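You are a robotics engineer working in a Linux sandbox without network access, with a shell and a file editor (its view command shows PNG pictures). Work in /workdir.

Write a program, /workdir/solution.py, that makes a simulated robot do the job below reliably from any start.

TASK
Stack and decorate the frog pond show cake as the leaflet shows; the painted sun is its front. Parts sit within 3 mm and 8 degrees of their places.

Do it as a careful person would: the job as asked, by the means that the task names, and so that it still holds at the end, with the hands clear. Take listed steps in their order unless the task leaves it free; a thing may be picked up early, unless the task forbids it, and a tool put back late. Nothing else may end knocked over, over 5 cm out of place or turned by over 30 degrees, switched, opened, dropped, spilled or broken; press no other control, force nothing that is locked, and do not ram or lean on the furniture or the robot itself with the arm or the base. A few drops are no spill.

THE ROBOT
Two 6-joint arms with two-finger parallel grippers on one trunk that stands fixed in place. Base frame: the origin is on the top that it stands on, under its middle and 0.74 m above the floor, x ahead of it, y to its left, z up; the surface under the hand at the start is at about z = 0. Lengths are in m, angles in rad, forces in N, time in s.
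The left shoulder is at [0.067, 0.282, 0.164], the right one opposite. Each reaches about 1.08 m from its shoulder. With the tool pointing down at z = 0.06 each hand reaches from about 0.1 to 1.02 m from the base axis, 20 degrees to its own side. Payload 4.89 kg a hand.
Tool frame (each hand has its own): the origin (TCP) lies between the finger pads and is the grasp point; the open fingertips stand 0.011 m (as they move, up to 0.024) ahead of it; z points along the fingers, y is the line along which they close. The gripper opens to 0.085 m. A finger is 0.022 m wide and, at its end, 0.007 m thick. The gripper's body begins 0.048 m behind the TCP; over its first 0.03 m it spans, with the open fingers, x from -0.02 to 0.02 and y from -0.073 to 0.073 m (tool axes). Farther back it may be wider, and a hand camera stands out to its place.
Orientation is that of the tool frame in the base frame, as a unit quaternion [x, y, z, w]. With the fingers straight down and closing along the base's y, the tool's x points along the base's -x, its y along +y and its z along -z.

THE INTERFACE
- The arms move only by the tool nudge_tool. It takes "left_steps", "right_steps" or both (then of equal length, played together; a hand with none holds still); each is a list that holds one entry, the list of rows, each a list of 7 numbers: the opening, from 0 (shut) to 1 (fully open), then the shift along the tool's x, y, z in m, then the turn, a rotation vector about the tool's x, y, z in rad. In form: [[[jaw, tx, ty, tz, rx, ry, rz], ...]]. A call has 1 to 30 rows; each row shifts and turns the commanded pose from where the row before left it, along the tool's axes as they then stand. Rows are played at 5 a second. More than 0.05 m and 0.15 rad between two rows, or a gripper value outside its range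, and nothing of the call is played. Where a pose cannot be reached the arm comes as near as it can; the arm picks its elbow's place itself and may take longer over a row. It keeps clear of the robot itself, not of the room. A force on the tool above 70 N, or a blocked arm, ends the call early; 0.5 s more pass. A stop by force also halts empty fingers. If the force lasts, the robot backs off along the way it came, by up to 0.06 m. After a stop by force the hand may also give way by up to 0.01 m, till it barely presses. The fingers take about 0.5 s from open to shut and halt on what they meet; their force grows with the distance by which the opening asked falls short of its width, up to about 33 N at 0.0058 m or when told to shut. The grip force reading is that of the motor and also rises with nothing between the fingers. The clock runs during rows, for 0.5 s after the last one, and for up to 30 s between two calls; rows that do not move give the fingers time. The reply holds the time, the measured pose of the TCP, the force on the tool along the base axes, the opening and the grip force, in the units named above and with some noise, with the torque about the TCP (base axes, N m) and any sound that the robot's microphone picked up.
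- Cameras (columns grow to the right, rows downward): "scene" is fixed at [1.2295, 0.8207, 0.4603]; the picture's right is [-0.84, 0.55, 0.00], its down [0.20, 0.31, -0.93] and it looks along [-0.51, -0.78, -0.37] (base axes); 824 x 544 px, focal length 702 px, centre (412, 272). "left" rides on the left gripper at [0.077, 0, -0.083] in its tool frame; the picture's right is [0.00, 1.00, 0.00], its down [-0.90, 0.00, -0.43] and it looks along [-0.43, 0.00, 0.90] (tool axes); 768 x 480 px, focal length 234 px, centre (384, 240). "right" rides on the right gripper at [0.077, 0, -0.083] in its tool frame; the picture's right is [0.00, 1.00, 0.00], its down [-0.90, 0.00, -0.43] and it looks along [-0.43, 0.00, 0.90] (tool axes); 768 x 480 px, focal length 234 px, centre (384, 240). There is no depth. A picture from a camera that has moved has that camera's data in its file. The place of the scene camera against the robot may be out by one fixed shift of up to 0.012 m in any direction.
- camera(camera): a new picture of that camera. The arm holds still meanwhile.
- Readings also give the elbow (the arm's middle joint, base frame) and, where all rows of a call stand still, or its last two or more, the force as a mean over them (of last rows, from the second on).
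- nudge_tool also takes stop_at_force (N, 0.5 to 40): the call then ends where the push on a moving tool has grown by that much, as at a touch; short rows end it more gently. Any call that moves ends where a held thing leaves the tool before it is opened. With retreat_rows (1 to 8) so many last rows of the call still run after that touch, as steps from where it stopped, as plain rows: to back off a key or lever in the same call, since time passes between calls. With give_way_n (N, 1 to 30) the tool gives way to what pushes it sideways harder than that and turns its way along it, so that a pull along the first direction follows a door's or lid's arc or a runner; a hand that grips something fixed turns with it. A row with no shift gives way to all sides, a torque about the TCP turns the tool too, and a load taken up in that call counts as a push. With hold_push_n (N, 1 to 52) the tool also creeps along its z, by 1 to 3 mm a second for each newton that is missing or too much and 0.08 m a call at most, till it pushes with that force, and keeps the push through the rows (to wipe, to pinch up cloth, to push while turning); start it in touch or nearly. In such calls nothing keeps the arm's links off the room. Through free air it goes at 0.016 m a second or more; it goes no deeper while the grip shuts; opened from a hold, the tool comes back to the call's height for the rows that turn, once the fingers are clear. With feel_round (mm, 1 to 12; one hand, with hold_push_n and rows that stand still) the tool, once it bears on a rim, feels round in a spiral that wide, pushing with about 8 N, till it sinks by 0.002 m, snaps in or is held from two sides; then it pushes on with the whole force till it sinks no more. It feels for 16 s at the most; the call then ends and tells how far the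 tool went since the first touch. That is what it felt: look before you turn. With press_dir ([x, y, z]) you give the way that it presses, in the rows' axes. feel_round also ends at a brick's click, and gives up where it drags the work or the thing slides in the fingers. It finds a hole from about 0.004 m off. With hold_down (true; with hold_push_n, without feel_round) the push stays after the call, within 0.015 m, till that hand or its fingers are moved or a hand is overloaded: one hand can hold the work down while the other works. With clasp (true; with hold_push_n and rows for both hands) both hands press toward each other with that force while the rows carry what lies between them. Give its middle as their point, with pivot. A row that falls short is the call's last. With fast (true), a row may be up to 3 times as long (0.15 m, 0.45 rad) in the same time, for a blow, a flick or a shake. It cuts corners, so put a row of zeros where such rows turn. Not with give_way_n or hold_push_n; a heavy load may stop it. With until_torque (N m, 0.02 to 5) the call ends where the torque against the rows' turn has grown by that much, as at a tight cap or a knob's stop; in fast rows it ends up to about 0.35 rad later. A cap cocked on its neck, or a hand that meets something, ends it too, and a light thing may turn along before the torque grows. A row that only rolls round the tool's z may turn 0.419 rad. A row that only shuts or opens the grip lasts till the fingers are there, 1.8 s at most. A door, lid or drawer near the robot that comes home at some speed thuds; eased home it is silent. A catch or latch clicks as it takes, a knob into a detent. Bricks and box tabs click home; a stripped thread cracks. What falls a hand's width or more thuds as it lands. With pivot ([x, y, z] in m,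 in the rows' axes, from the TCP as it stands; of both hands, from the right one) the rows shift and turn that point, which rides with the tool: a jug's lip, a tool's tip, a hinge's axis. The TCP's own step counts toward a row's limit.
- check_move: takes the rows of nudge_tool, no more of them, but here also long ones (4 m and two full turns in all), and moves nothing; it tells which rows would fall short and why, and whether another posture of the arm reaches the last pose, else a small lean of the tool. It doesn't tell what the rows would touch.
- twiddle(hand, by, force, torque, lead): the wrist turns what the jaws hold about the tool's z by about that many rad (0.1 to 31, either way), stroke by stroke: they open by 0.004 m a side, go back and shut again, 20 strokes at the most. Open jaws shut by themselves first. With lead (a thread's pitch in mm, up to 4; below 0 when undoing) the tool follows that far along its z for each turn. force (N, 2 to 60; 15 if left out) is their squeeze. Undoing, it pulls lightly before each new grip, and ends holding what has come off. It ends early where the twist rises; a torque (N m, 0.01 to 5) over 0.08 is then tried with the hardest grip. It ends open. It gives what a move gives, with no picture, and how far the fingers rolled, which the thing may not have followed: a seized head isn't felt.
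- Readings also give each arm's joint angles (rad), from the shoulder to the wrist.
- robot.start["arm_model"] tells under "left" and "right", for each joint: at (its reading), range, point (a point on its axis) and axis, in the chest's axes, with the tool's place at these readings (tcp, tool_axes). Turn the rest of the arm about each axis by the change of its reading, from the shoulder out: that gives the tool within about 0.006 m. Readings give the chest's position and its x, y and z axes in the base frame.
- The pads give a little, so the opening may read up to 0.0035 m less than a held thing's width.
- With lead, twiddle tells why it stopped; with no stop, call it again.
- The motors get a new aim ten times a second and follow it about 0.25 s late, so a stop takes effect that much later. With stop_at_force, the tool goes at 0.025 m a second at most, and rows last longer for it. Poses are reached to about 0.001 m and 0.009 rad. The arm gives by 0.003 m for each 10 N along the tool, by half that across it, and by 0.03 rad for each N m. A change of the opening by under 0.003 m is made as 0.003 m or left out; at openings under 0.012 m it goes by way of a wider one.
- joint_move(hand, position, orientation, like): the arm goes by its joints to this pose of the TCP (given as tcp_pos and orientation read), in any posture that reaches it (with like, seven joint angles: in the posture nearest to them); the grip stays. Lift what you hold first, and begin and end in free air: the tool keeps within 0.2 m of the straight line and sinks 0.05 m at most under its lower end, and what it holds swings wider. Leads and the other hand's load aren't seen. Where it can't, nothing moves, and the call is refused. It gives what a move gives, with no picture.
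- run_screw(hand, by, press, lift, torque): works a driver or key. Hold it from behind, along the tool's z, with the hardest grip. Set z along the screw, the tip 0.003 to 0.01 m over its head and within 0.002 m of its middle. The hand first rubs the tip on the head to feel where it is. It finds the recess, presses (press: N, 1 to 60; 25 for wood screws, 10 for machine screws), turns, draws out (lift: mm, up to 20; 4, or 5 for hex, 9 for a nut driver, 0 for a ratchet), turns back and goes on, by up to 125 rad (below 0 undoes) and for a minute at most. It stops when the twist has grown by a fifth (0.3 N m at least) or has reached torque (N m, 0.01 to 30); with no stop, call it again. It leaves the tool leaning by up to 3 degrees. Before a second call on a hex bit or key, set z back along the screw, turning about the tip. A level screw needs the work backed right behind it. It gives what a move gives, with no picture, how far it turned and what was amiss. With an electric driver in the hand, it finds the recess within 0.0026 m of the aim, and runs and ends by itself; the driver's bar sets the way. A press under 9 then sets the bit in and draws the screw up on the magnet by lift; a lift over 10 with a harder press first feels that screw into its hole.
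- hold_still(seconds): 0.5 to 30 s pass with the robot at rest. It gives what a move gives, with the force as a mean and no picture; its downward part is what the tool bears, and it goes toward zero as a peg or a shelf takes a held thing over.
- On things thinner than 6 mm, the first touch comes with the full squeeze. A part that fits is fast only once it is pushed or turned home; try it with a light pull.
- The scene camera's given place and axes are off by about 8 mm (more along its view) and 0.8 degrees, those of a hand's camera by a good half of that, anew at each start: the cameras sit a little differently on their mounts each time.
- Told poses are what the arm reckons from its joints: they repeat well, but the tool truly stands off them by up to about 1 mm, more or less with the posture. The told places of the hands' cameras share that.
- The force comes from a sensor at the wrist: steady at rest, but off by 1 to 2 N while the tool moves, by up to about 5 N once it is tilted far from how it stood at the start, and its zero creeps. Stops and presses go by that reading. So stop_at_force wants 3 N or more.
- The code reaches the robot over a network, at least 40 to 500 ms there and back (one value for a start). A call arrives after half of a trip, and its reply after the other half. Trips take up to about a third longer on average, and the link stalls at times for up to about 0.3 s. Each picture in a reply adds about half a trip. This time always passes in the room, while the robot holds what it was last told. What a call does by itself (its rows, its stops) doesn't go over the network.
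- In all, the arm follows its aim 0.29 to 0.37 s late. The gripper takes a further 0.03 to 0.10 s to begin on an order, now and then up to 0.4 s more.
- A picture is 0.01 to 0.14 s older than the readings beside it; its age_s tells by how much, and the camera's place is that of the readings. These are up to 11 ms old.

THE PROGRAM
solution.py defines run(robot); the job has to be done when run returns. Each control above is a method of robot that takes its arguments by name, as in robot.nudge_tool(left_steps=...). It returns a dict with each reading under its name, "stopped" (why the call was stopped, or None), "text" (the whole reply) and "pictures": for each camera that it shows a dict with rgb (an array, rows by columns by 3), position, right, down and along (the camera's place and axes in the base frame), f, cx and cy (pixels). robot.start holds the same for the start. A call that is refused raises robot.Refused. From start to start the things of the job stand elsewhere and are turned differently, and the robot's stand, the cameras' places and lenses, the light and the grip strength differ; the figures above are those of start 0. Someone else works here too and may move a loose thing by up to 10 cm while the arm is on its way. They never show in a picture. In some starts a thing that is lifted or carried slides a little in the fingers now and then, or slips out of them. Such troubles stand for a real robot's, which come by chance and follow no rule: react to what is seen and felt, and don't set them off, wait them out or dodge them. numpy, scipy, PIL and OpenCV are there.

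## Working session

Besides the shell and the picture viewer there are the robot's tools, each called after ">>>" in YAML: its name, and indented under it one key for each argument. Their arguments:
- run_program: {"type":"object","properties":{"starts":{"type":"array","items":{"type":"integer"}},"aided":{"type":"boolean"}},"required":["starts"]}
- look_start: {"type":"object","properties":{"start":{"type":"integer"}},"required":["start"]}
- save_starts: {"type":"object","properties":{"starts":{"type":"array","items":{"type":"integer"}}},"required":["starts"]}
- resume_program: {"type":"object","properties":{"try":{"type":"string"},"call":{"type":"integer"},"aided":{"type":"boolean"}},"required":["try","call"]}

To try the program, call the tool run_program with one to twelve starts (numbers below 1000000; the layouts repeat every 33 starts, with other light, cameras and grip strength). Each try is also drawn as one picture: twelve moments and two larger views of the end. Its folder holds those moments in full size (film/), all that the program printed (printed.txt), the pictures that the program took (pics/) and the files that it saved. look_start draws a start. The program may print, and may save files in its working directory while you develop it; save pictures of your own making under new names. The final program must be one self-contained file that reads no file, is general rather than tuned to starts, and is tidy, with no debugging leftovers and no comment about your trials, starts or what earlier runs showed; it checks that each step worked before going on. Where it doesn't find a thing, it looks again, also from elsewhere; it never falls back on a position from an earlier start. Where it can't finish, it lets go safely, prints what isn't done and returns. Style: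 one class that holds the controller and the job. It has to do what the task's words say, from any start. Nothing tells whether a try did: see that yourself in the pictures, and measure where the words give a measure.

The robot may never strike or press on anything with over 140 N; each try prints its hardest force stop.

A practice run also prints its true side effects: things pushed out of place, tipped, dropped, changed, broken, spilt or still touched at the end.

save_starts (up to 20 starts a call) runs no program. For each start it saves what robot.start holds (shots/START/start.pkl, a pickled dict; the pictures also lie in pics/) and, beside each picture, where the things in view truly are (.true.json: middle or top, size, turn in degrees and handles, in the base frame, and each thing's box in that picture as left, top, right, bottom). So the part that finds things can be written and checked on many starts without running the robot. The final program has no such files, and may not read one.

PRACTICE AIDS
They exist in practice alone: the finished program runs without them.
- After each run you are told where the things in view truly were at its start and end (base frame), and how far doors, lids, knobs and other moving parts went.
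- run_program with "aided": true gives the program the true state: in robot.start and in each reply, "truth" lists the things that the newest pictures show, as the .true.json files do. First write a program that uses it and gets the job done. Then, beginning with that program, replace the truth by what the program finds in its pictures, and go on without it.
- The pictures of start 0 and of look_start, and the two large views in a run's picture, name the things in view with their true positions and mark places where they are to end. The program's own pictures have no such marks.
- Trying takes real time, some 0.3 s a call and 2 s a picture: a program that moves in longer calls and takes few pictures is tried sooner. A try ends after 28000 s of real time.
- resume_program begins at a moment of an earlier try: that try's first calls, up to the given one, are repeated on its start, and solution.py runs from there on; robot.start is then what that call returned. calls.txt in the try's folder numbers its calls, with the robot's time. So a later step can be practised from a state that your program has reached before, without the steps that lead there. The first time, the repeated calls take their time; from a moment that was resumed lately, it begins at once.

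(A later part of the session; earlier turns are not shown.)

>>> run_program:
  starts: [129,130,132,133,134,136,137,138,140,141,142,143]

```text
start 129: the program ran to its end; ended at 1108 s after 501 calls; force stops 0; side effects: none; picture: runs/032_start129/film.png
truly, at the start (base frame, m): show cake base middle [0.735, 0.038, 0.041], turned 1.0 degrees; middle cake tier middle [0.693, -0.433, 0.047], turned 74.0 degrees; small cake tier middle [0.917, -0.097, 0.023], turned -78.0 degrees; cake candle middle [0.832, -0.203, 0.043], turned 98.0 degrees; cake candle middle [0.824, -0.15, 0.043], turned 98.0 degrees; cake candle middle [0.778, -0.211, 0.043], turned 98.0 degrees; cake candle middle [0.771, -0.157, 0.043], turned 98.0 degrees; cake pillar middle [0.834, -0.421, 0.034], turned -119.0 degrees; cake pillar middle [0.631, -0.306, 0.034], turned -36.0 degrees; cake pillar middle [0.932, -0.16, 0.034], turned -66.0 degrees; cake pillar middle [0.828, -0.323, 0.034], turned 58.0 degrees; sugar lily pad middle [0.891, 0.066, 0.014], turned -79.0 degrees; sugar lily pad middle [0.949, 0.071, 0.014], turned 171.0 degrees; sugar lily pad middle [0.91, 0.128, 0.014], turned -108.0 degrees; sugar water lily middle [0.849, 0.503, 0.018], turned -141.0 degrees; sugar water lily middle [0.63, 0.448, 0.018], turned 47.0 degrees
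truly, at the end (base frame, m): show cake base middle [0.735, 0.038, 0.041], turned 1.0 degrees; middle cake tier middle [0.735, 0.039, 0.171], turned -179.0 degrees; small cake tier middle [0.735, 0.039, 0.209], turned -76.0 degrees; cake candle middle [0.734, 0.078, 0.204], turned 129.0 degrees; cake candle middle [0.694, 0.038, 0.204], turned 114.0 degrees; cake candle middle [0.775, 0.039, 0.204], turned 57.0 degrees; cake candle middle [0.735, -0.001, 0.204], turned -156.0 degrees; cake pillar middle [0.707, 0.009, 0.098], turned -118.0 degrees; cake pillar middle [0.706, 0.066, 0.098], turned -45.0 degrees; cake pillar middle [0.762, 0.066, 0.098], turned -65.0 degrees; cake pillar middle [0.763, 0.01, 0.098], turned -16.0 degrees; sugar lily pad middle [0.76, -0.035, 0.078], turned -34.0 degrees; sugar lily pad middle [0.673, -0.008, 0.078], turned -113.0 degrees; sugar lily pad middle [0.812, 0.039, 0.078], turned -77.0 degrees; sugar water lily middle [0.799, -0.006, 0.082], turned -125.0 degrees; sugar water lily middle [0.713, -0.036, 0.082], turned -59.0 degrees
setback: the left hand was stopped: stopped in row 4 (left hand): the held thing left the tool; the commanded pose is now the measured one

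start 130: the program ran to its end; ended at 1066 s after 462 calls; force stops 0; side effects: none; picture: runs/032_start130/film.png
truly, at the start (base frame, m): show cake base middle [0.607, 0.063, 0.041], turned 83.0 degrees; middle cake tier middle [0.524, -0.348, 0.047], turned -168.0 degrees; small cake tier middle [0.766, -0.178, 0.023], turned 95.0 degrees; cake candle middle [0.662, -0.221, 0.043], turned 95.0 degrees; cake candle middle [0.657, -0.167, 0.043], turned 95.0 degrees; cake candle middle [0.608, -0.226, 0.043], turned 95.0 degrees; cake candle middle [0.604, -0.172, 0.043], turned 95.0 degrees; cake pillar middle [0.413, -0.156, 0.034], turned 106.0 degrees; cake pillar middle [0.415, -0.267, 0.034], turned -59.0 degrees; cake pillar middle [0.438, -0.078, 0.034], turned 81.0 degrees; cake pillar middle [0.543, -0.144, 0.04], turned -35.0 degrees; sugar lily pad middle [0.783, 0.027, 0.014], turned 29.0 degrees; sugar lily pad middle [0.366, 0.324, 0.014], turned -127.0 degrees; sugar lily pad middle [0.782, 0.135, 0.014], turned 25.0 degrees; sugar water lily middle [0.411, 0.197, 0.018], turned 96.0 degrees; sugar water lily middle [0.772, 0.232, 0.018], turned 43.0 degrees
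truly, at the end (base frame, m): show cake base middle [0.607, 0.063, 0.041], turned 84.0 degrees; middle cake tier middle [0.607, 0.064, 0.171], turned 83.0 degrees; small cake tier middle [0.607, 0.063, 0.209], turned 133.0 degrees; cake candle middle [0.611, 0.103, 0.204], turned 14.0 degrees; cake candle middle [0.567, 0.068, 0.204], turned 89.0 degrees; cake candle middle [0.646, 0.059, 0.204], turned 120.0 degrees; cake candle middle [0.602, 0.024, 0.204], turned 119.0 degrees; cake pillar middle [0.631, 0.032, 0.098], turned 100.0 degrees; cake pillar middle [0.576, 0.038, 0.098], turned -65.0 degrees; cake pillar middle [0.638, 0.088, 0.098], turned 85.0 degrees; cake pillar middle [0.583, 0.094, 0.098], turned -41.0 degrees; sugar lily pad middle [0.683, 0.078, 0.078], turned 22.0 degrees; sugar lily pad middle [0.616, 0.139, 0.078], turned -119.0 degrees; sugar lily pad middle [0.645, -0.004, 0.078], turned 19.0 degrees; sugar water lily middle [0.677, 0.032, 0.082], turned 104.0 degrees; sugar water lily middle [0.598, -0.013, 0.082], turned 50.0 degrees

start 132: the program ran to its end; ended at 1155 s after 478 calls; force stops 0; side effects: none; picture: runs/032_start132/film.png
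truly, at the start (base frame, m): show cake base middle [0.717, 0.062, 0.041], turned -105.0 degrees; middle cake tier middle [0.647, -0.322, 0.047], turned 6.0 degrees; small cake tier middle [0.834, -0.338, 0.023], turned -179.0 degrees; cake candle middle [0.845, -0.21, 0.043], turned 85.0 degrees; cake candle middle [0.85, -0.157, 0.043], turned 85.0 degrees; cake candle middle [0.792, -0.206, 0.043], turned 85.0 degrees; cake candle middle [0.796, -0.152, 0.043], turned 85.0 degrees; cake pillar middle [0.814, -0.271, 0.034], turned -75.0 degrees; cake pillar middle [0.602, -0.121, 0.034], turned 117.0 degrees; cake pillar middle [0.906, -0.189, 0.034], turned -131.0 degrees; cake pillar middle [0.923, -0.112, 0.034], turned 109.0 degrees; sugar lily pad middle [0.928, 0.272, 0.014], turned -171.0 degrees; sugar lily pad middle [0.645, 0.477, 0.014], turned 46.0 degrees; sugar lily pad middle [0.935, 0.181, 0.014], turned 83.0 degrees; sugar water lily middle [0.925, -0.051, 0.018], turned -105.0 degrees; sugar water lily middle [0.55, 0.349, 0.018], turned -58.0 degrees
truly, at the end (base frame, m): show cake base middle [0.717, 0.062, 0.041], turned -105.0 degrees; middle cake tier middle [0.717, 0.063, 0.171], turned 74.0 degrees; small cake tier middle [0.718, 0.063, 0.209], turned -179.0 degrees; cake candle middle [0.756, 0.052, 0.204], turned 100.0 degrees; cake candle middle [0.707, 0.025, 0.204], turned -170.0 degrees; cake candle middle [0.728, 0.101, 0.204], turned 113.0 degrees; cake candle middle [0.679, 0.074, 0.204], turned 85.0 degrees; cake pillar middle [0.737, 0.028, 0.098], turned -76.0 degrees; cake pillar middle [0.682, 0.043, 0.098], turned 116.0 degrees; cake pillar middle [0.752, 0.082, 0.098], turned -150.0 degrees; cake pillar middle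 [0.697, 0.097, 0.098], turned 108.0 degrees; sugar lily pad middle [0.64, 0.059, 0.078], turned -174.0 degrees; sugar lily pad middle [0.696, -0.013, 0.078], turned 46.0 degrees; sugar lily pad middle [0.689, 0.134, 0.078], turned 54.0 degrees; sugar water lily middle [0.653, 0.104, 0.082], turned -91.0 degrees; sugar water lily middle [0.656, 0.014, 0.082], turned 136.0 degrees

start 133: the program ran to its end; ended at 1152 s after 502 calls; force stops 0; side effects: none; picture: runs/032_start133/film.png
truly, at the start (base frame, m): show cake base middle [0.651, 0.05, 0.041], turned -5.0 degrees; middle cake tier middle [0.652, -0.385, 0.047], turned 19.0 degrees; small cake tier middle [0.763, -0.16, 0.023], turned 139.0 degrees; cake candle middle [0.673, -0.184, 0.043], turned 88.0 degrees; cake candle middle [0.675, -0.13, 0.043], turned 88.0 degrees; cake candle middle [0.619, -0.182, 0.043], turned 88.0 degrees; cake candle middle [0.621, -0.128, 0.043], turned 88.0 degrees; cake pillar middle [0.468, -0.271, 0.034], turned -59.0 degrees; cake pillar middle [0.75, -0.24, 0.034], turned 156.0 degrees; cake pillar middle [0.544, -0.237, 0.034], turned 176.0 degrees; cake pillar middle [0.396, 0.113, 0.034], turned -129.0 degrees; sugar lily pad middle [0.353, 0.419, 0.014], turned -124.0 degrees; sugar lily pad middle [0.458, 0.233, 0.014], turned -128.0 degrees; sugar lily pad middle [0.775, 0.359, 0.009], turned -176.0 degrees; sugar water lily middle [0.43, 0.461, 0.018], turned 71.0 degrees; sugar water lily middle [0.683, 0.406, 0.01], turned -82.0 degrees
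truly, at the end (base frame, m): show cake base middle [0.651, 0.05, 0.041], turned -5.0 degrees; middle cake tier middle [0.651, 0.05, 0.171], turned 175.0 degrees; small cake tier middle [0.652, 0.05, 0.209], turned 134.0 degrees; cake candle middle [0.691, 0.047, 0.204], turned 37.0 degrees; cake candle middle [0.648, 0.009, 0.204], turned -171.0 degrees; cake candle middle [0.655, 0.089, 0.204], turned 113.0 degrees; cake candle middle [0.612, 0.053, 0.204], turned 98.0 degrees; cake pillar middle [0.621, 0.025, 0.098], turned -64.0 degrees; cake pillar middle [0.676, 0.019, 0.098], turned 150.0 degrees; cake pillar middle [0.626, 0.08, 0.098], turned 172.0 degrees; cake pillar middle [0.682, 0.075, 0.098], turned -134.0 degrees; sugar lily pad middle [0.668, -0.025, 0.078], turned -100.0 degrees; sugar lily pad middle [0.585, 0.01, 0.078], turned -73.0 degrees; sugar lily pad middle [0.728, 0.044, 0.078], turned 61.0 degrees; sugar water lily middle [0.621, -0.02, 0.082], turned 35.0 degrees; sugar water lily middle [0.574, 0.057, 0.082], turned -154.0 degrees

start 134: the program ran to its end; ended at 1141 s after 512 calls; force stops 0; side effects: none; picture: runs/032_start134/film.png
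truly, at the start (base frame, m): show cake base middle [0.778, 0.042, 0.041], turned 93.0 degrees; middle cake tier middle [0.733, -0.343, 0.047], turned 95.0 degrees; small cake tier middle [0.899, -0.262, 0.023], turned 149.0 degrees; cake candle middle [0.876, -0.187, 0.043], turned 90.0 degrees; cake candle middle [0.876, -0.133, 0.043], turned 90.0 degrees; cake candle middle [0.822, -0.187, 0.043], turned 90.0 degrees; cake candle middle [0.822, -0.133, 0.043], turned 90.0 degrees; cake pillar middle [0.62, -0.164, 0.034], turned -163.0 degrees; cake pillar middle [0.57, -0.179, 0.034], turned 147.0 degrees; cake pillar middle [0.622, -0.123, 0.034], turned 163.0 degrees; cake pillar middle [0.636, 0.224, 0.034], turned 177.0 degrees; sugar lily pad middle [0.701, 0.166, 0.014], turned -114.0 degrees; sugar lily pad middle [0.987, 0.345, 0.014], turned -35.0 degrees; sugar lily pad middle [0.972, 0.419, 0.014], turned -90.0 degrees; sugar water lily middle [0.95, -0.031, 0.018], turned 160.0 degrees; sugar water lily middle [0.716, 0.471, 0.018], turned 154.0 degrees
truly, at the end (base frame, m): show cake base middle [0.778, 0.042, 0.041], turned 93.0 degrees; middle cake tier middle [0.778, 0.043, 0.171], turned -177.0 degrees; small cake tier middle [0.778, 0.043, 0.209], turned 153.0 degrees; cake candle middle [0.78, 0.004, 0.204], turned -147.0 degrees; cake candle middle [0.738, 0.042, 0.204], turned 123.0 degrees; cake candle middle [0.818, 0.045, 0.204], turned 47.0 degrees; cake candle middle [0.776, 0.083, 0.204], turned 123.0 degrees; cake pillar middle [0.748, 0.069, 0.098], turned -159.0 degrees; cake pillar middle [0.807, 0.016, 0.098], turned 166.0 degrees; cake pillar middle [0.805, 0.072, 0.098], turned -179.0 degrees; sugar lily pad middle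 [0.774, 0.119, 0.078], turned -46.0 degrees; sugar lily pad middle [0.849, 0.069, 0.078], turned -32.0 degrees; sugar lily pad middle [0.826, -0.018, 0.078], turned -132.0 degrees; sugar water lily middle [0.82, 0.106, 0.082], turned 178.0 degrees; sugar water lily middle [0.782, -0.035, 0.082], turned 127.0 degrees; sugar water lily middle [0.852, 0.022, 0.082], turned -23.0 degrees

start 136: the program ran to its end; ended at 1247 s after 518 calls; force stops 0; side effects: none; picture: runs/032_start136/film.png
truly, at the start (base frame, m): show cake base middle [0.785, 0.055, 0.041], turned 90.0 degrees; middle cake tier middle [0.896, -0.366, 0.047], turned -111.0 degrees; small cake tier middle [0.958, -0.063, 0.023], turned 113.0 degrees; cake candle middle [0.868, -0.168, 0.043], turned 96.0 degrees; cake candle middle [0.863, -0.114, 0.043], turned 96.0 degrees; cake candle middle [0.815, -0.173, 0.043], turned 96.0 degrees; cake candle middle [0.809, -0.119, 0.043], turned 96.0 degrees; cake pillar middle [0.781, -0.267, 0.034], turned 150.0 degrees; cake pillar middle [0.857, -0.256, 0.034], turned -70.0 degrees; cake pillar middle [0.627, 0.184, 0.034], turned 38.0 degrees; cake pillar middle [0.961, -0.157, 0.034], turned -45.0 degrees; sugar lily pad middle [0.96, 0.239, 0.014], turned 91.0 degrees; sugar lily pad middle [0.694, 0.206, 0.014], turned 80.0 degrees; sugar lily pad middle [0.782, 0.463, 0.014], turned 90.0 degrees; sugar water lily middle [0.962, 0.095, 0.018], turned -180.0 degrees; sugar water lily middle [0.971, 0.385, 0.018], turned -101.0 degrees
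truly, at the end (base frame, m): show cake base middle [0.785, 0.055, 0.041], turned 90.0 degrees; middle cake tier middle [0.786, 0.055, 0.171], turned 1.0 degrees; small cake tier middle [0.785, 0.056, 0.209], turned 113.0 degrees; cake candle middle [0.785, 0.095, 0.204], turned 130.0 degrees; cake candle middle [0.746, 0.055, 0.204], turned 112.0 degrees; cake candle middle [0.787, 0.015, 0.204], turned -160.0 degrees; cake candle middle [0.826, 0.055, 0.204], turned 51.0 degrees; cake pillar middle [0.757, 0.027, 0.098], turned 150.0 degrees; cake pillar middle [0.813, 0.027, 0.098], turned -72.0 degrees; cake pillar middle [0.757, 0.083, 0.098], turned 37.0 degrees; cake pillar middle [0.813, 0.083, 0.098], turned -45.0 degrees; sugar lily pad middle [0.859, 0.079, 0.078], turned 104.0 degrees; sugar lily pad middle [0.785, 0.132, 0.078], turned -10.0 degrees; sugar lily pad middle [0.83, -0.007, 0.078], turned 61.0 degrees; sugar water lily middle [0.858, 0.031, 0.082], turned -165.0 degrees; sugar water lily middle [0.785, -0.022, 0.082], turned -83.0 degrees
setback: the lily pad is not where it was

start 137: the program ran to its end; ended at 1129 s after 516 calls; force stops 0; side effects: none; picture: runs/032_start137/film.png
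truly, at the start (base frame, m): show cake base middle [0.785, 0.055, 0.041], turned 90.0 degrees; middle cake tier middle [0.723, -0.366, 0.047], turned -128.0 degrees; small cake tier middle [0.934, -0.274, 0.023], turned -82.0 degrees; cake candle middle [0.842, -0.172, 0.043], turned 90.0 degrees; cake candle middle [0.842, -0.118, 0.043], turned 90.0 degrees; cake candle middle [0.788, -0.172, 0.043], turned 90.0 degrees; cake candle middle [0.788, -0.118, 0.043], turned 90.0 degrees; cake pillar middle [0.931, -0.207, 0.034], turned 101.0 degrees; cake pillar middle [0.953, -0.037, 0.034], turned 14.0 degrees; cake pillar middle [0.595, 0.054, 0.034], turned -42.0 degrees; cake pillar middle [0.519, -0.14, 0.034], turned 84.0 degrees; sugar lily pad middle [0.812, 0.475, 0.014], turned -13.0 degrees; sugar lily pad middle [0.622, 0.151, 0.014], turned 47.0 degrees; sugar lily pad middle [0.607, 0.437, 0.014], turned -176.0 degrees; sugar water lily middle [0.639, 0.279, 0.018], turned 165.0 degrees; sugar water lily middle [0.981, 0.196, 0.018], turned -45.0 degrees
truly, at the end (base frame, m): show cake base middle [0.785, 0.055, 0.041], turned 90.0 degrees; middle cake tier middle [0.785, 0.054, 0.171], turned 1.0 degrees; small cake tier middle [0.785, 0.054, 0.209], turned -81.0 degrees; cake candle middle [0.786, 0.013, 0.204], turned 120.0 degrees; cake candle middle [0.745, 0.054, 0.204], turned 105.0 degrees; cake candle middle [0.785, 0.093, 0.204], turned 1.0 degrees; cake candle middle [0.825, 0.054, 0.204], turned 47.0 degrees; cake pillar middle [0.813, 0.026, 0.098], turned 100.0 degrees; cake pillar middle [0.813, 0.083, 0.098], turned 13.0 degrees; cake pillar middle [0.757, 0.082, 0.098], turned -43.0 degrees; cake pillar middle [0.757, 0.026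, 0.098], turned 84.0 degrees; sugar lily pad middle [0.83, -0.007, 0.078], turned -133.0 degrees; sugar lily pad middle [0.858, 0.079, 0.078], turned 47.0 degrees; sugar lily pad middle [0.785, 0.132, 0.078], turned -177.0 degrees; sugar water lily middle [0.831, 0.118, 0.082], turned -106.0 degrees; sugar water lily middle [0.858, 0.031, 0.082], turned 92.0 degrees

start 138: the program ran to its end; ended at 1211 s after 524 calls; force stops 0; side effects: none; picture: runs/032_start138/film.png
truly, at the start (base frame, m): show cake base middle [0.781, 0.056, 0.041], turned 93.0 degrees; middle cake tier middle [0.603, -0.342, 0.047], turned 91.0 degrees; small cake tier middle [0.81, -0.3, 0.023], turned 93.0 degrees; cake candle middle [0.826, -0.187, 0.043], turned 90.0 degrees; cake candle middle [0.826, -0.133, 0.043], turned 90.0 degrees; cake candle middle [0.772, -0.187, 0.043], turned 90.0 degrees; cake candle middle [0.772, -0.133, 0.043], turned 90.0 degrees; cake pillar middle [0.927, -0.204, 0.034], turned -131.0 degrees; cake pillar middle [0.939, -0.095, 0.034], turned 90.0 degrees; cake pillar middle [0.742, -0.251, 0.034], turned -86.0 degrees; cake pillar middle [0.554, 0.039, 0.034], turned 160.0 degrees; sugar lily pad middle [0.855, 0.434, 0.014], turned -173.0 degrees; sugar lily pad middle [0.947, 0.245, 0.014], turned -39.0 degrees; sugar lily pad middle [0.708, 0.462, 0.014], turned 147.0 degrees; sugar water lily middle [0.597, 0.29, 0.018], turned -82.0 degrees; sugar water lily middle [0.899, 0.491, 0.018], turned 64.0 degrees
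truly, at the end (base frame, m): show cake base middle [0.78, 0.056, 0.041], turned 93.0 degrees; middle cake tier middle [0.781, 0.057, 0.171], turned -177.0 degrees; small cake tier middle [0.781, 0.057, 0.209], turned 96.0 degrees; cake candle middle [0.82, 0.059, 0.204], turned 49.0 degrees; cake candle middle [0.778, 0.097, 0.204], turned 18.0 degrees; cake candle middle [0.741, 0.055, 0.204], turned 110.0 degrees; cake pillar middle [0.81, 0.03, 0.098], turned -128.0 degrees; cake pillar middle [0.807, 0.086, 0.098], turned 93.0 degrees; cake pillar middle [0.754, 0.027, 0.098], turned -83.0 degrees; cake pillar middle [0.751, 0.083, 0.098], turned 162.0 degrees; sugar lily pad middle [0.776, 0.133, 0.078], turned -152.0 degrees; sugar lily pad middle [0.852, 0.084, 0.078], turned -21.0 degrees; sugar lily pad middle [0.829, -0.004, 0.078], turned 109.0 degrees; sugar water lily middle [0.785, -0.021, 0.082], turned -97.0 degrees; sugar water lily middle [0.855, 0.036, 0.082], turned 63.0 degrees; sugar water lily middle [0.822, 0.12, 0.082], turned 7.0 degrees
setback: the lily pad is not where it was
setback: the lily pad is not where it was

start 140: the program ran to its end; ended at 1129 s after 518 calls; force stops 0; side effects: none; picture: runs/032_start140/film.png
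truly, at the start (base frame, m): show cake base middle [0.825, 0.012, 0.041], turned 179.0 degrees; middle cake tier middle [0.684, -0.412, 0.047], turned 48.0 degrees; small cake tier middle [0.95, -0.385, 0.023], turned -13.0 degrees; cake candle middle [0.836, -0.25, 0.043], turned 87.0 degrees; cake candle middle [0.839, -0.196, 0.043], turned 87.0 degrees; cake candle middle [0.782, -0.247, 0.043], turned 87.0 degrees; cake candle middle [0.785, -0.193, 0.043], turned 87.0 degrees; cake pillar middle [0.97, -0.225, 0.034], turned 126.0 degrees; cake pillar middle [0.63, -0.033, 0.034], turned -178.0 degrees; cake pillar middle [0.812, -0.311, 0.034], turned 151.0 degrees; cake pillar middle [0.953, -0.148, 0.034], turned -155.0 degrees; sugar lily pad middle [0.682, 0.376, 0.014], turned 80.0 degrees; sugar lily pad middle [0.857, 0.449, 0.014], turned 56.0 degrees; sugar lily pad middle [0.568, 0.333, 0.014], turned 39.0 degrees; sugar water lily middle [0.863, 0.393, 0.018], turned 137.0 degrees; sugar water lily middle [0.714, 0.456, 0.018], turned 176.0 degrees
truly, at the end (base frame, m): show cake base middle [0.825, 0.012, 0.041], turned 179.0 degrees; middle cake tier middle [0.827, 0.012, 0.171], turned 89.0 degrees; small cake tier middle [0.827, 0.012, 0.209], turned 17.0 degrees; cake candle middle [0.828, 0.052, 0.204], turned 26.0 degrees; cake candle middle [0.787, 0.013, 0.204], turned 42.0 degrees; cake candle middle [0.866, 0.012, 0.204], turned 100.0 degrees; cake pillar middle [0.798, 0.04, 0.098], turned 166.0 degrees; cake pillar middle [0.854, 0.04, 0.098], turned -156.0 degrees; sugar lily pad middle [0.748, 0.014, 0.078], turned 86.0 degrees; sugar lily pad middle [0.889, 0.056, 0.078], turned 40.0 degrees; sugar lily pad middle [0.803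, 0.086, 0.078], turned 68.0 degrees; sugar water lily middle [0.764, 0.058, 0.082], turned 60.0 degrees; sugar water lily middle [0.902, 0.011, 0.082], turned 89.0 degrees; sugar water lily middle [0.85, 0.085, 0.082], turned 74.0 degrees; sugar frog middle [0.827, 0.011, 0.243], turned 179.0 degrees
setback: what the hand closed on is not as wide as a lily pad

start 141: the program ran to its end; ended at 1204 s after 516 calls; force stops 0; side effects: none; picture: runs/032_start141/film.png
truly, at the start (base frame, m): show cake base middle [0.781, 0.041, 0.041], turned 86.0 degrees; middle cake tier middle [0.757, -0.349, 0.047], turned 79.0 degrees; small cake tier middle [0.619, -0.278, 0.023], turned -4.0 degrees; cake candle middle [0.911, -0.192, 0.043], turned 92.0 degrees; cake candle middle [0.909, -0.138, 0.043], turned 92.0 degrees; cake candle middle [0.857, -0.194, 0.043], turned 92.0 degrees; cake candle middle [0.855, -0.14, 0.043], turned 92.0 degrees; cake pillar middle [0.863, -0.306, 0.034], turned -96.0 degrees; cake pillar middle [0.91, -0.328, 0.034], turned 140.0 degrees; cake pillar middle [0.683, -0.13, 0.034], turned 86.0 degrees; cake pillar middle [0.983, -0.059, 0.034], turned -119.0 degrees; sugar lily pad middle [0.628, 0.232, 0.014], turned 166.0 degrees; sugar lily pad middle [0.89, 0.451, 0.014], turned 14.0 degrees; sugar lily pad middle [0.969, 0.152, 0.014], turned -40.0 degrees; sugar water lily middle [0.666, 0.146, 0.009], turned 122.0 degrees; sugar water lily middle [0.928, 0.301, 0.025], turned 123.0 degrees
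truly, at the end (base frame, m): show cake base middle [0.78, 0.042, 0.041], turned 86.0 degrees; middle cake tier middle [0.78, 0.042, 0.171], turned 176.0 degrees; small cake tier middle [0.78, 0.042, 0.209], turned 97.0 degrees; cake candle middle [0.783, 0.082, 0.204], turned 133.0 degrees; cake candle middle [0.74, 0.045, 0.204], turned 102.0 degrees; cake candle middle [0.819, 0.04, 0.204], turned 43.0 degrees; cake candle middle [0.777, 0.003, 0.204], turned -150.0 degrees; cake pillar middle [0.75, 0.015, 0.098], turned -99.0 degrees; cake pillar middle [0.807, 0.012, 0.098], turned 135.0 degrees; cake pillar middle [0.754, 0.071, 0.098], turned 109.0 degrees; cake pillar middle [0.81, 0.067, 0.098], turned -123.0 degrees; sugar lily pad middle [0.786, 0.118, 0.078], turned -167.0 degrees; sugar lily pad middle [0.822, -0.024, 0.078], turned -110.0 degrees; sugar lily pad middle [0.855, 0.06, 0.078], turned -29.0 degrees; sugar water lily middle [0.829, 0.1, 0.082], turned 92.0 degrees; sugar water lily middle [0.852, 0.012, 0.082], turned 149.0 degrees

start 142: the program ran to its end; ended at 1165 s after 529 calls; force stops 0; side effects: none; picture: runs/032_start142/film.png
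truly, at the start (base frame, m): show cake base middle [0.775, 0.032, 0.041], turned 92.0 degrees; middle cake tier middle [0.618, -0.456, 0.047], turned 45.0 degrees; small cake tier middle [0.986, -0.235, 0.023], turned 163.0 degrees; cake candle middle [0.876, -0.237, 0.043], turned 90.0 degrees; cake candle middle [0.876, -0.183, 0.043], turned 90.0 degrees; cake candle middle [0.822, -0.237, 0.043], turned 90.0 degrees; cake candle middle [0.822, -0.183, 0.043], turned 90.0 degrees; cake pillar middle [0.636, -0.143, 0.034], turned 146.0 degrees; cake pillar middle [0.648, -0.214, 0.034], turned 48.0 degrees; cake pillar middle [0.944, -0.136, 0.034], turned -162.0 degrees; cake pillar middle [0.55, -0.289, 0.034], turned 52.0 degrees; sugar lily pad middle [0.888, 0.452, 0.014], turned -148.0 degrees; sugar lily pad middle [0.945, 0.287, 0.009], turned 66.0 degrees; sugar lily pad middle [0.953, 0.431, 0.014], turned -173.0 degrees; sugar water lily middle [0.612, 0.041, 0.018], turned -169.0 degrees; sugar water lily middle [0.637, 0.28, 0.018], turned 67.0 degrees
truly, at the end (base frame, m): show cake base middle [0.775, 0.032, 0.041], turned 92.0 degrees; middle cake tier middle [0.773, 0.031, 0.171], turned -178.0 degrees; small cake tier middle [0.773, 0.031, 0.209], turned 165.0 degrees; cake candle middle [0.813, 0.032, 0.204], turned 47.0 degrees; cake candle middle [0.774, -0.009, 0.204], turned 122.0 degrees; cake candle middle [0.772, 0.071, 0.204], turned 151.0 degrees; cake candle middle [0.733, 0.029, 0.204], turned 122.0 degrees; cake pillar middle [0.803, 0.005, 0.098], turned 153.0 degrees; cake pillar middle [0.745, 0.059, 0.098], turned 48.0 degrees; cake pillar middle [0.801, 0.06, 0.098], turned -161.0 degrees; cake pillar middle [0.747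, 0.003, 0.098], turned 53.0 degrees; sugar lily pad middle [0.822, -0.029, 0.078], turned 109.0 degrees; sugar lily pad middle [0.772, 0.109, 0.078], turned -41.0 degrees; sugar lily pad middle [0.847, 0.058, 0.078], turned 118.0 degrees; sugar water lily middle [0.778, -0.045, 0.082], turned -153.0 degrees; sugar water lily middle [0.848, 0.011, 0.082], turned 112.0 degrees
setback: the lily pad is not where it was

start 143: the program ran to its end; ended at 1168 s after 520 calls; force stops 0; side effects: none; picture: runs/032_start143/film.png
truly, at the start (base frame, m): show cake base middle [0.778, 0.057, 0.041], turned 16.0 degrees; middle cake tier middle [0.717, -0.356, 0.047], turned -80.0 degrees; small cake tier middle [0.914, -0.235, 0.023], turned 62.0 degrees; cake candle middle [0.815, -0.189, 0.043], turned 89.0 degrees; cake candle middle [0.816, -0.135, 0.043], turned 89.0 degrees; cake candle middle [0.761, -0.188, 0.043], turned 89.0 degrees; cake candle middle [0.762, -0.134, 0.043], turned 89.0 degrees; cake pillar middle [0.598, 0.093, 0.034], turned 54.0 degrees; cake pillar middle [0.818, -0.261, 0.034], turned -10.0 degrees; cake pillar middle [0.895, -0.164, 0.034], turned 157.0 degrees; cake pillar middle [0.559, -0.207, 0.034], turned 94.0 degrees; sugar lily pad middle [0.589, 0.262, 0.014], turned 82.0 degrees; sugar lily pad middle [0.522, 0.379, 0.014], turned 13.0 degrees; sugar lily pad middle [0.584, 0.148, 0.014], turned 41.0 degrees; sugar water lily middle [0.678, 0.463, 0.018], turned -17.0 degrees; sugar water lily middle [0.79, 0.471, 0.018], turned -33.0 degrees
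truly, at the end (base frame, m): show cake base middle [0.778, 0.056, 0.041], turned 16.0 degrees; middle cake tier middle [0.778, 0.058, 0.171], turned 15.0 degrees; small cake tier middle [0.777, 0.058, 0.209], turned 92.0 degrees; cake candle middle [0.816, 0.068, 0.204], turned 60.0 degrees; cake candle middle [0.767, 0.096, 0.204], turned 29.0 degrees; cake candle middle [0.739, 0.047, 0.204], turned 135.0 degrees; cake pillar middle [0.798, 0.091, 0.098], turned 55.0 degrees; cake pillar middle [0.759, 0.022, 0.098], turned -9.0 degrees; cake pillar middle [0.813, 0.037, 0.098], turned 157.0 degrees; cake pillar middle [0.744, 0.076, 0.098], turned 94.0 degrees; sugar lily pad middle [0.821, -0.007, 0.078], turned 142.0 degrees; sugar lily pad middle [0.853, 0.078, 0.078], turned 27.0 degrees; sugar lily pad middle [0.731, -0.004, 0.078], turned 42.0 degrees; sugar water lily middle [0.85, 0.029, 0.082], turned -32.0 degrees; sugar water lily middle [0.704, 0.036, 0.082], turned -131.0 degrees; sugar frog middle [0.777, 0.058, 0.243], turned 12.0 degrees
```

```bash
cd /workdir/dev; cp ../solution.py ../dev/final_032.py; cat ends.py; python ends.py '032_*'; for d in ../runs/032_*; do echo $d; cat $d/printed.txt; done
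```

```text
import sys,glob,numpy as np,cv2,pickle
from lg import *
ims=[]
for d in sorted(sum((glob.glob(f'/workdir/runs/{a}') for a in sys.argv[1:]),[])):
    f=sorted(glob.glob(d+'/film/*'))[-1]; im=np.array(Image.open(f).convert('RGB'))
    c=colour=im.astype(float); teal=(c[...,1]>c[...,0]+35)&(c[...,2]>c[...,0]+30); teal[:, int(im.shape[1]*0.74):]=0
    n,l,st,ce=cv2.connectedComponentsWithStats(cv2.dilate(teal.astype(np.uint8),np.ones((15,15)))); k=1+st[1:,4].argmax(); x,y=ce[k]
    crop_=cv2.getRectSubPix(im,(130,170),(float(x),float(y-42))); crop_=cv2.resize(crop_,None,fx=2.7,fy=2.7,interpolation=cv2.INTER_CUBIC)
    cv2.putText(crop_,d.split('start')[1],(5,22),0,0.8,(0,0,255),2); ims.append(crop_)
while len(ims)%5: ims.append(ims[0]*0)
Image.fromarray(np.vstack([np.hstack(ims[i:i+5]) for i in range(0,len(ims),5)])).save('/workdir/v/a.png')
../runs/032_start129
setback: the left hand was stopped: stopped in row 4 (left hand): the held thing left the tool; the commanded pose is now the measured one
../runs/032_start130
../runs/032_start132
../runs/032_start133
../runs/032_start134
../runs/032_start136
setback: the lily pad is not where it was
../runs/032_start137
../runs/032_start138
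setback: the lily pad is not where it was
setback: the lily pad is not where it was
../runs/032_start140
setback: what the hand closed on is not as wide as a lily pad
../runs/032_start141
../runs/032_start142
setback: the lily pad is not where it was
../runs/032_start143
```

View /workdir/v/a.png

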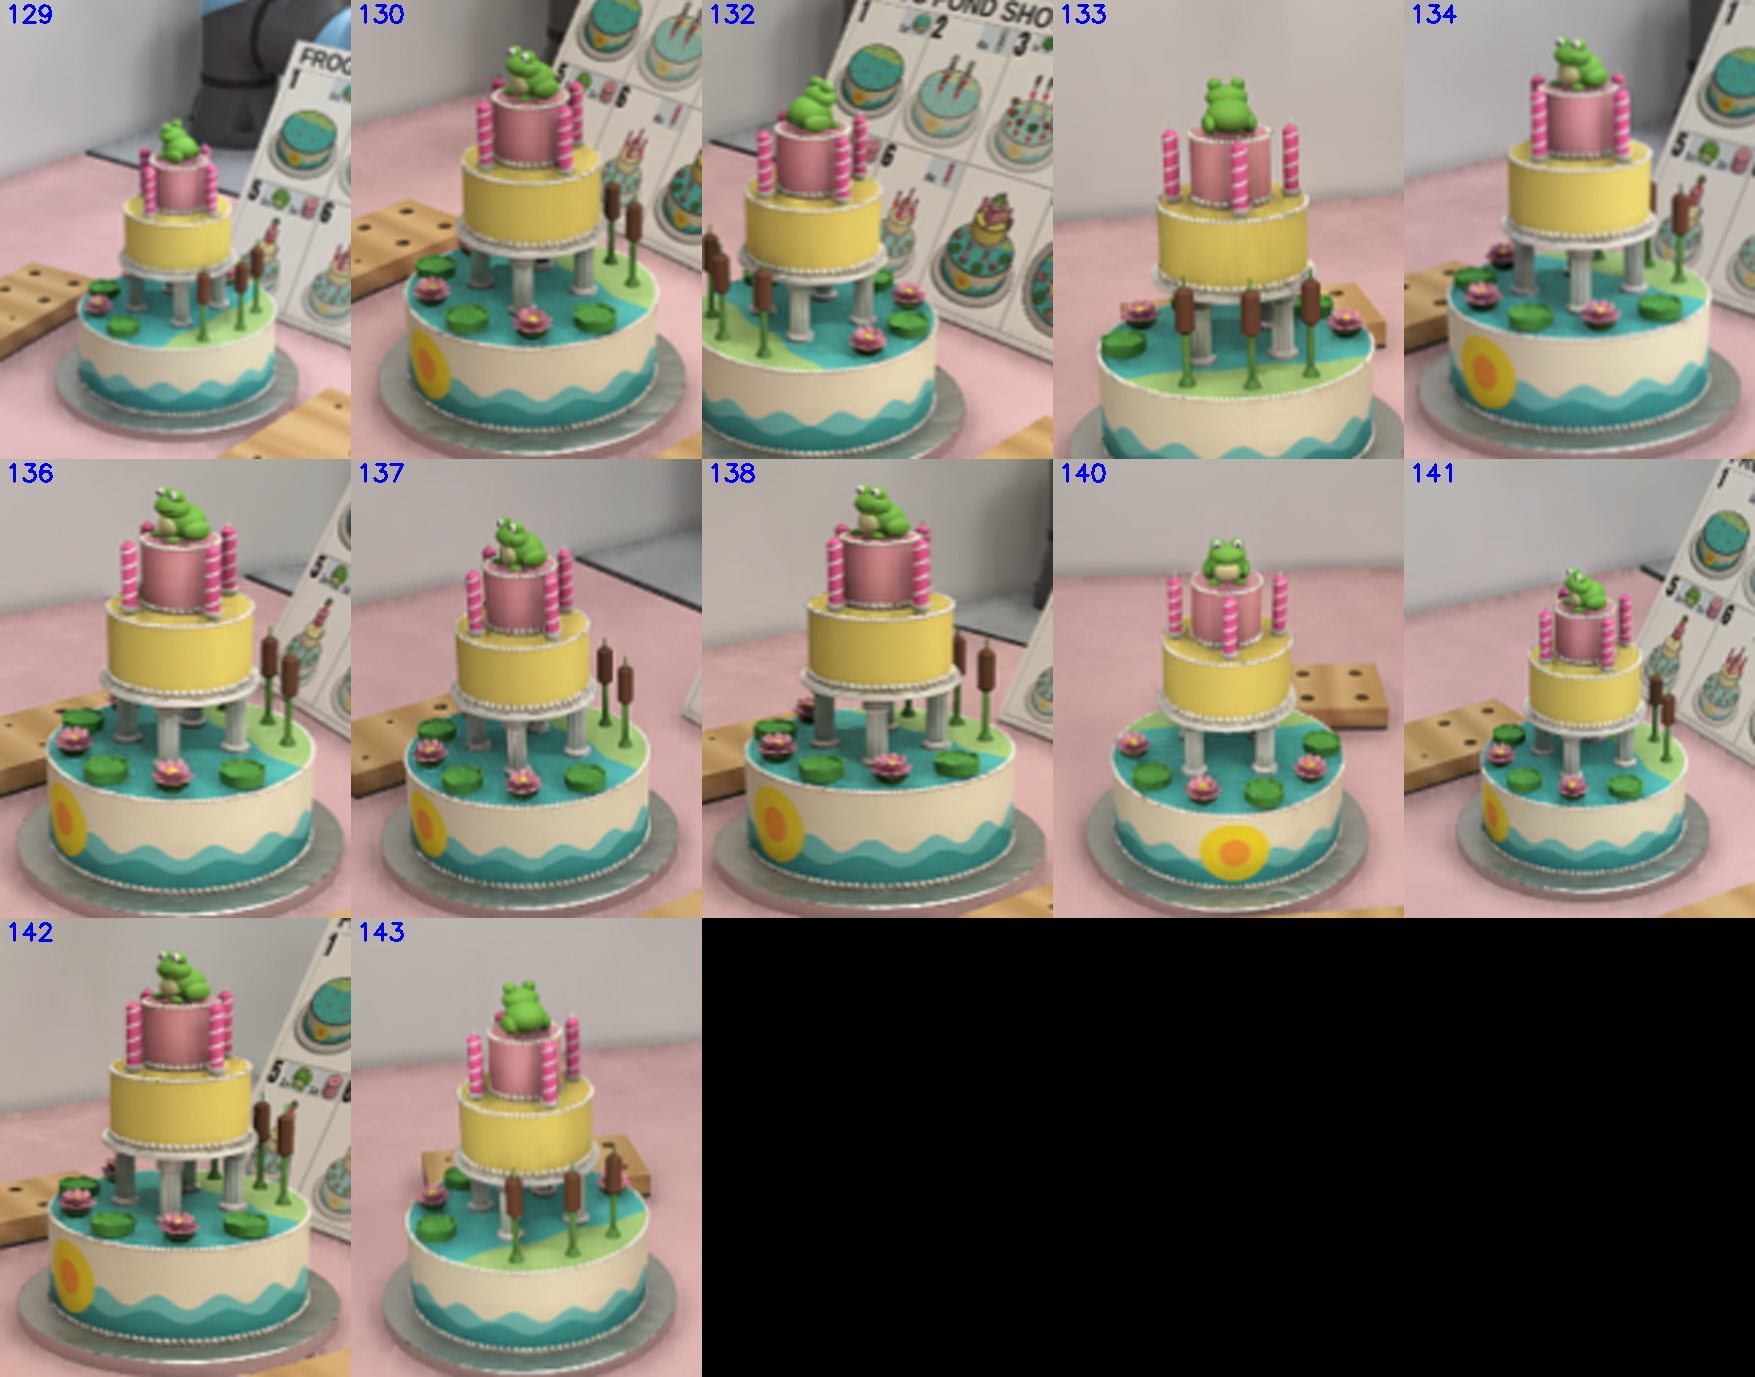

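```bash
cd /workdir; ls runs/032_start142 | head; ls runs/032_start142/film runs/032_start142/pics | head -30; sed -n 420,560p solution.py
```

```text
calls.txt
film
film.png
pics
printed.txt
solution.py
runs/032_start142/film:
00_0s.png
01_27s.png
02_103s.png
03_143s.png
04_216s.png
05_270s.png
06_389s.png
07_489s.png
08_680s.png
09_842s.png
10_1096s.png
11_1165s.png

runs/032_start142/pics:
000_left.json
000_left.png
000_right.json
000_right.png
000_scene.json
000_scene.png
003_scene.json
003_scene.png
006_left.json
006_left.png
009_left.json
009_left.png
011_left.json
011_left.png
014_left.json


PEG_HANDLE = handle_of(6, 5.5, 6, np.union1d(LEANS, (-140, -130, -125, 125, 130, 140)), (0, -4, 4, -7, 7))


def kind(name, colours, shapes, hull, sure=0.6, **more):
    """A kind of part: its look, its hull as cylinders (radius, from, to) in mm, and a likeness that leaves no doubt."""
    hull = np.array(hull) * MM
    points = np.vstack([shape[0] for shape in shapes])
    ends = np.cumsum([0] + [len(shape[0]) for shape in shapes])
    middle = Z * hull[:, 2].max() / 2
    skin = np.vstack([ring(radius, height, 8 + int(radius / MM)) for radius, low, high in hull
                      for height in np.linspace(low, high, 2 + int((high - low) / 0.008))])
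    return Record(name=name, colours=colours, shapes=shapes, hull=hull, points=points, middle=middle,
                  balls=bunched(np.column_stack([skin, np.zeros(len(skin))])),
                  spans=[slice(*span) for span in zip(ends, ends[1:])],
                  middles=np.array([shape[0].mean(0) for shape in shapes]),
                  radius=np.linalg.norm(points - middle, axis=1).max(), height=hull[:, 2].max(),
                  sure=sure, likeness=0.75 * sure,
                  **{"round": True, "signs": colours[:1], "doubt": 0.06, "bore": NARROW_BORE, **more})


PILLAR = kind(
    "pillar", ("white",),
    [turned("white", (3, 0), (4.7, 3.5), (4.7, 18)), turned("white", (10.3, 18), (10.3, 21.7)),
     turned("white", (6.2, 21.7), (6.2, 58.4)), turned("white", (9.5, 58.4), (9.5, 68.2))],
    [(6, 0, 18), (10.5, 18, 22), (7.5, 22, 56), (10, 56, 68)], seen_at=36 * MM, lying=(90,),
    sure=0.72, handle=handle_of(20.4, 62, 10), peg=18 * MM, bore=WIDE_BORE)
PAD = kind(
    "lily pad", ("green", "white"),
    [peg(3, 18), turned("green", (10, 18), (14.6, 20.3), (15.2, 28.2))],
    [(3, 0, 18), (15.5, 18, 28)], seen_at=23 * MM, lying=(57, 90, 180),
    sure=0.75, handle=handle_of(30.6, 24, 3.4), peg=18 * MM)
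LILY = kind(
    "water lily", ("magenta", "green", "white"),
    [peg(2.6, 18), turned("green", (5.3, 18), (10.9, 23.2), (10.9, 24)),
     turned("magenta", (8.6, 23.4), (11.8, 25.9), (11.8, 27.7)),
     turned("magenta", (7, 27.7), (10.5, 32.5)), egg(None, (0, 0, 31.1), (5.6, 5.6, 1))],
    [(3, 0, 18), (14, 18, 35)], seen_at=27 * MM, lying=(65, 90, 180),
    sure=0.55, signs=("magenta", "green"), handle=handle_of(28, 26, 5), peg=18 * MM)
BULRUSH = kind(
    "bulrush", ("brown", "green"),
    [turned(None, (1.8, 0), (3, 3.5), (3, 16)), turned("green", (4.7, 16), (4.7, 17.9), (1.5, 24)),
     turned("green", (1.5, 24), (1.5, 52.8)), turned("brown", (3, 52.8), (5.5, 56.4), (5.5, 79.3), (3, 82.9)),
     turned("green", (1.2, 82.9), (0.7, 90.1))],
    [(3, 0, 16), (6, 16, 22), (3, 22, 52), (6, 52, 82), (1.5, 82, 91)], seen_at=67 * MM, lying=(90,),
    sure=0.42, handle=handle_of(12.5, 68, 12), peg=16 * MM)
CANDLE = kind(
    "candle", ("crimson",),
    [peg(3, 13), turned("white", (6.5, 13), (7, 17.4)), turned("crimson", (4.2, 18.5), (4.2, 52.3), share=0.62),
     turned("crimson", (4.2, 52.3), (4.2, 58.6))],
    [(3, 0, 13), (7, 13, 18), (5, 18, 59), (1, 59, 62)], seen_at=37 * MM, lying=(92,),
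    sure=0.45, peg=13 * MM,
    handle=handle_of(10.1, 51, 12, np.union1d(LEANS, range(-35, 36, 5)), (0, -4, 4, -8, 8), (1, 0.6, 0.3, 0)))
FROG = kind(
    "frog", ("green", "white"),
    [peg(5.4, 14), egg("green", (0, 2.5, 24.1), (15.1, 15.5, 11.8)), egg(None, (0, -11.1, 21.6), (9.5, 3.6, 7.5)),
     egg("green", (0, -5.6, 34.4), (13.8, 10.9, 8.5))]
    + [shape for side in (-1, 1) for shape in (
        egg("green", (side * 7.6, -6.6, 43.2), 3.8), egg("white", (side * 7.7, -10.6, 43.7), 2.2),
        egg("green", (side * 12.8, 4.1, 19.7), (4.7, 10.7, 6.7)),
        egg("green", (side * 9.7, -11.4, 15.5), (4.7, 4.7, 2.5)))],
    [(6, 0, 12), (19, 12, 34), (15, 34, 48)], seen_at=28 * MM, lying=(95,),
    sure=0.68, handle=handle_of(35.3, 26, 8), peg=12 * MM, bore=WIDE_BORE, round=False)
MIDDLE_TIER = kind(
    "middle tier", ("yellow",),
    [turned("white", (56, 8), (56, 11.7)), turned("yellow", (50.4, 11.7), (50.4, 59.5), share=0.5),
     turned("white", (49.8, 59.5), (49.8, 61.4)), turned("yellow", (48.2, 61.4), (48.2, 62)),
     turned("white", (5.5, 62), (5.5, 93.5))],
    [(46, 0, 8), (56, 8, 15), (52, 15, 63), (6, 63, 93)], seen_at=58 * MM, lying=(),
    handle=handle_of(12, 80, 11), peg=8 * MM, bore=None, doubt=1)
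SMALL_TIER = kind(
    "small tier", ("rose",),
    [turned("white", (26.5, 0), (26.5, 5)), turned("rose", (24.9, 5), (24.9, 43.8)),
     turned("white", (27.2, 43.8), (27.2, 45.3)), turned("rose", (23.8, 45.3), (23.8, 46))],
    [(27, 0, 46)], seen_at=34 * MM, lying=(90,),
    handle=handle_of(54.3, 30, 10), peg=31 * MM, bore=None, doubt=0.1)
STOCK = [(MIDDLE_TIER, 1), (SMALL_TIER, 1), (BULRUSH, 3), (CANDLE, 4), (PILLAR, 4),
         (LILY, 3), (PAD, 3), (FROG, 1)]


def kinds_showing(colour):
    return [part_kind for part_kind, _ in STOCK if colour in part_kind.signs]


def hull_of(part_kind, frame):
    colours = {shape[1] for shape in part_kind.shapes if shape[1]}
    if colours & {"magenta", "rose", "crimson"}:
        colours |= {"magenta", "rose"}
    colours.add("teal")
    return [solid(frame @ pose(Z * (low + high) / 2), (radius, (high - low) / 2), tuple(colours))
            for radius, low, high in part_kind.hull]


def middle_of(part):
    return carry(part.frame, part.kind.middle)


def upright(frame):
    return frame[2, 2] > 0.9


def spun(frame, angle):
    return frame @ pose(rotation=turn(Z * angle))


HOVER, LIFT, LAY_HEIGHT, RELEASE_GAP = 0.04, 0.04, 0.004, 0.007
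PICK_GAPS = 0.012, 0.006


def grip_on(handle, lean, slide, share):
    """A part's frame in the tool's, for one of the grips."""
    point = (slide, 0, tip_reach(handle.width) - share * handle.depth)
    return pose(point, turn(Y * lean) @ pointing_down(0)) @ pose(-Z * handle.height)


def grip_spins(part, fine):
    """The turns about its axis at which a part may be taken: a lying one only with fingers about level."""
    x, y, z = part.frame[2, :3]
    if abs(z) > 0.9:
        return np.append(SPINS, SPINS + SPINS[1] / 2) if fine else SPINS
    slants = (0, 10, -10, 20, -20, 30, -30) if fine else (0, 20, -20)
    return np.radians([slant + half for slant in slants for half in (0, 180)]) - np.arctan2(y, x)


def grabs_at(part, floor):
    """Tool poses that span a part from any level direction, however it lies, each with the part's width there."""
    head, skin = carry(part.frame, Z * part.kind.seen_at), carry(part.frame, part.kind.balls[:, :3])
    for yaw in SPINS:
        across = level(yaw + np.pi / 2)
        extent = (skin - head) @ across
        for lean in np.radians(range(-45, 46, 15)) if np.ptp(extent) < 0.06 else ():
            rotation = pointing_down(yaw) @ turn(Y * lean)
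            depth = min(0.008, (head[2] - floor - 0.0035 - 0.011 * abs(np.sin(lean))) / np.cos(lean))
            for slide in (0, -0.005, 0.005) if depth > 0 else ():
                middle = head + across * (extent.max() + extent.min()) / 2 + slide * rotation[:, 0]
                yield backed(pose(middle, rotation), tip_reach(np.ptp(extent)) - depth), np.ptp(extent)


def standoff(part_kind, in_hand):
    """How far short of home a pegged part is let go, so that the fingertips stay off the surface."""
```

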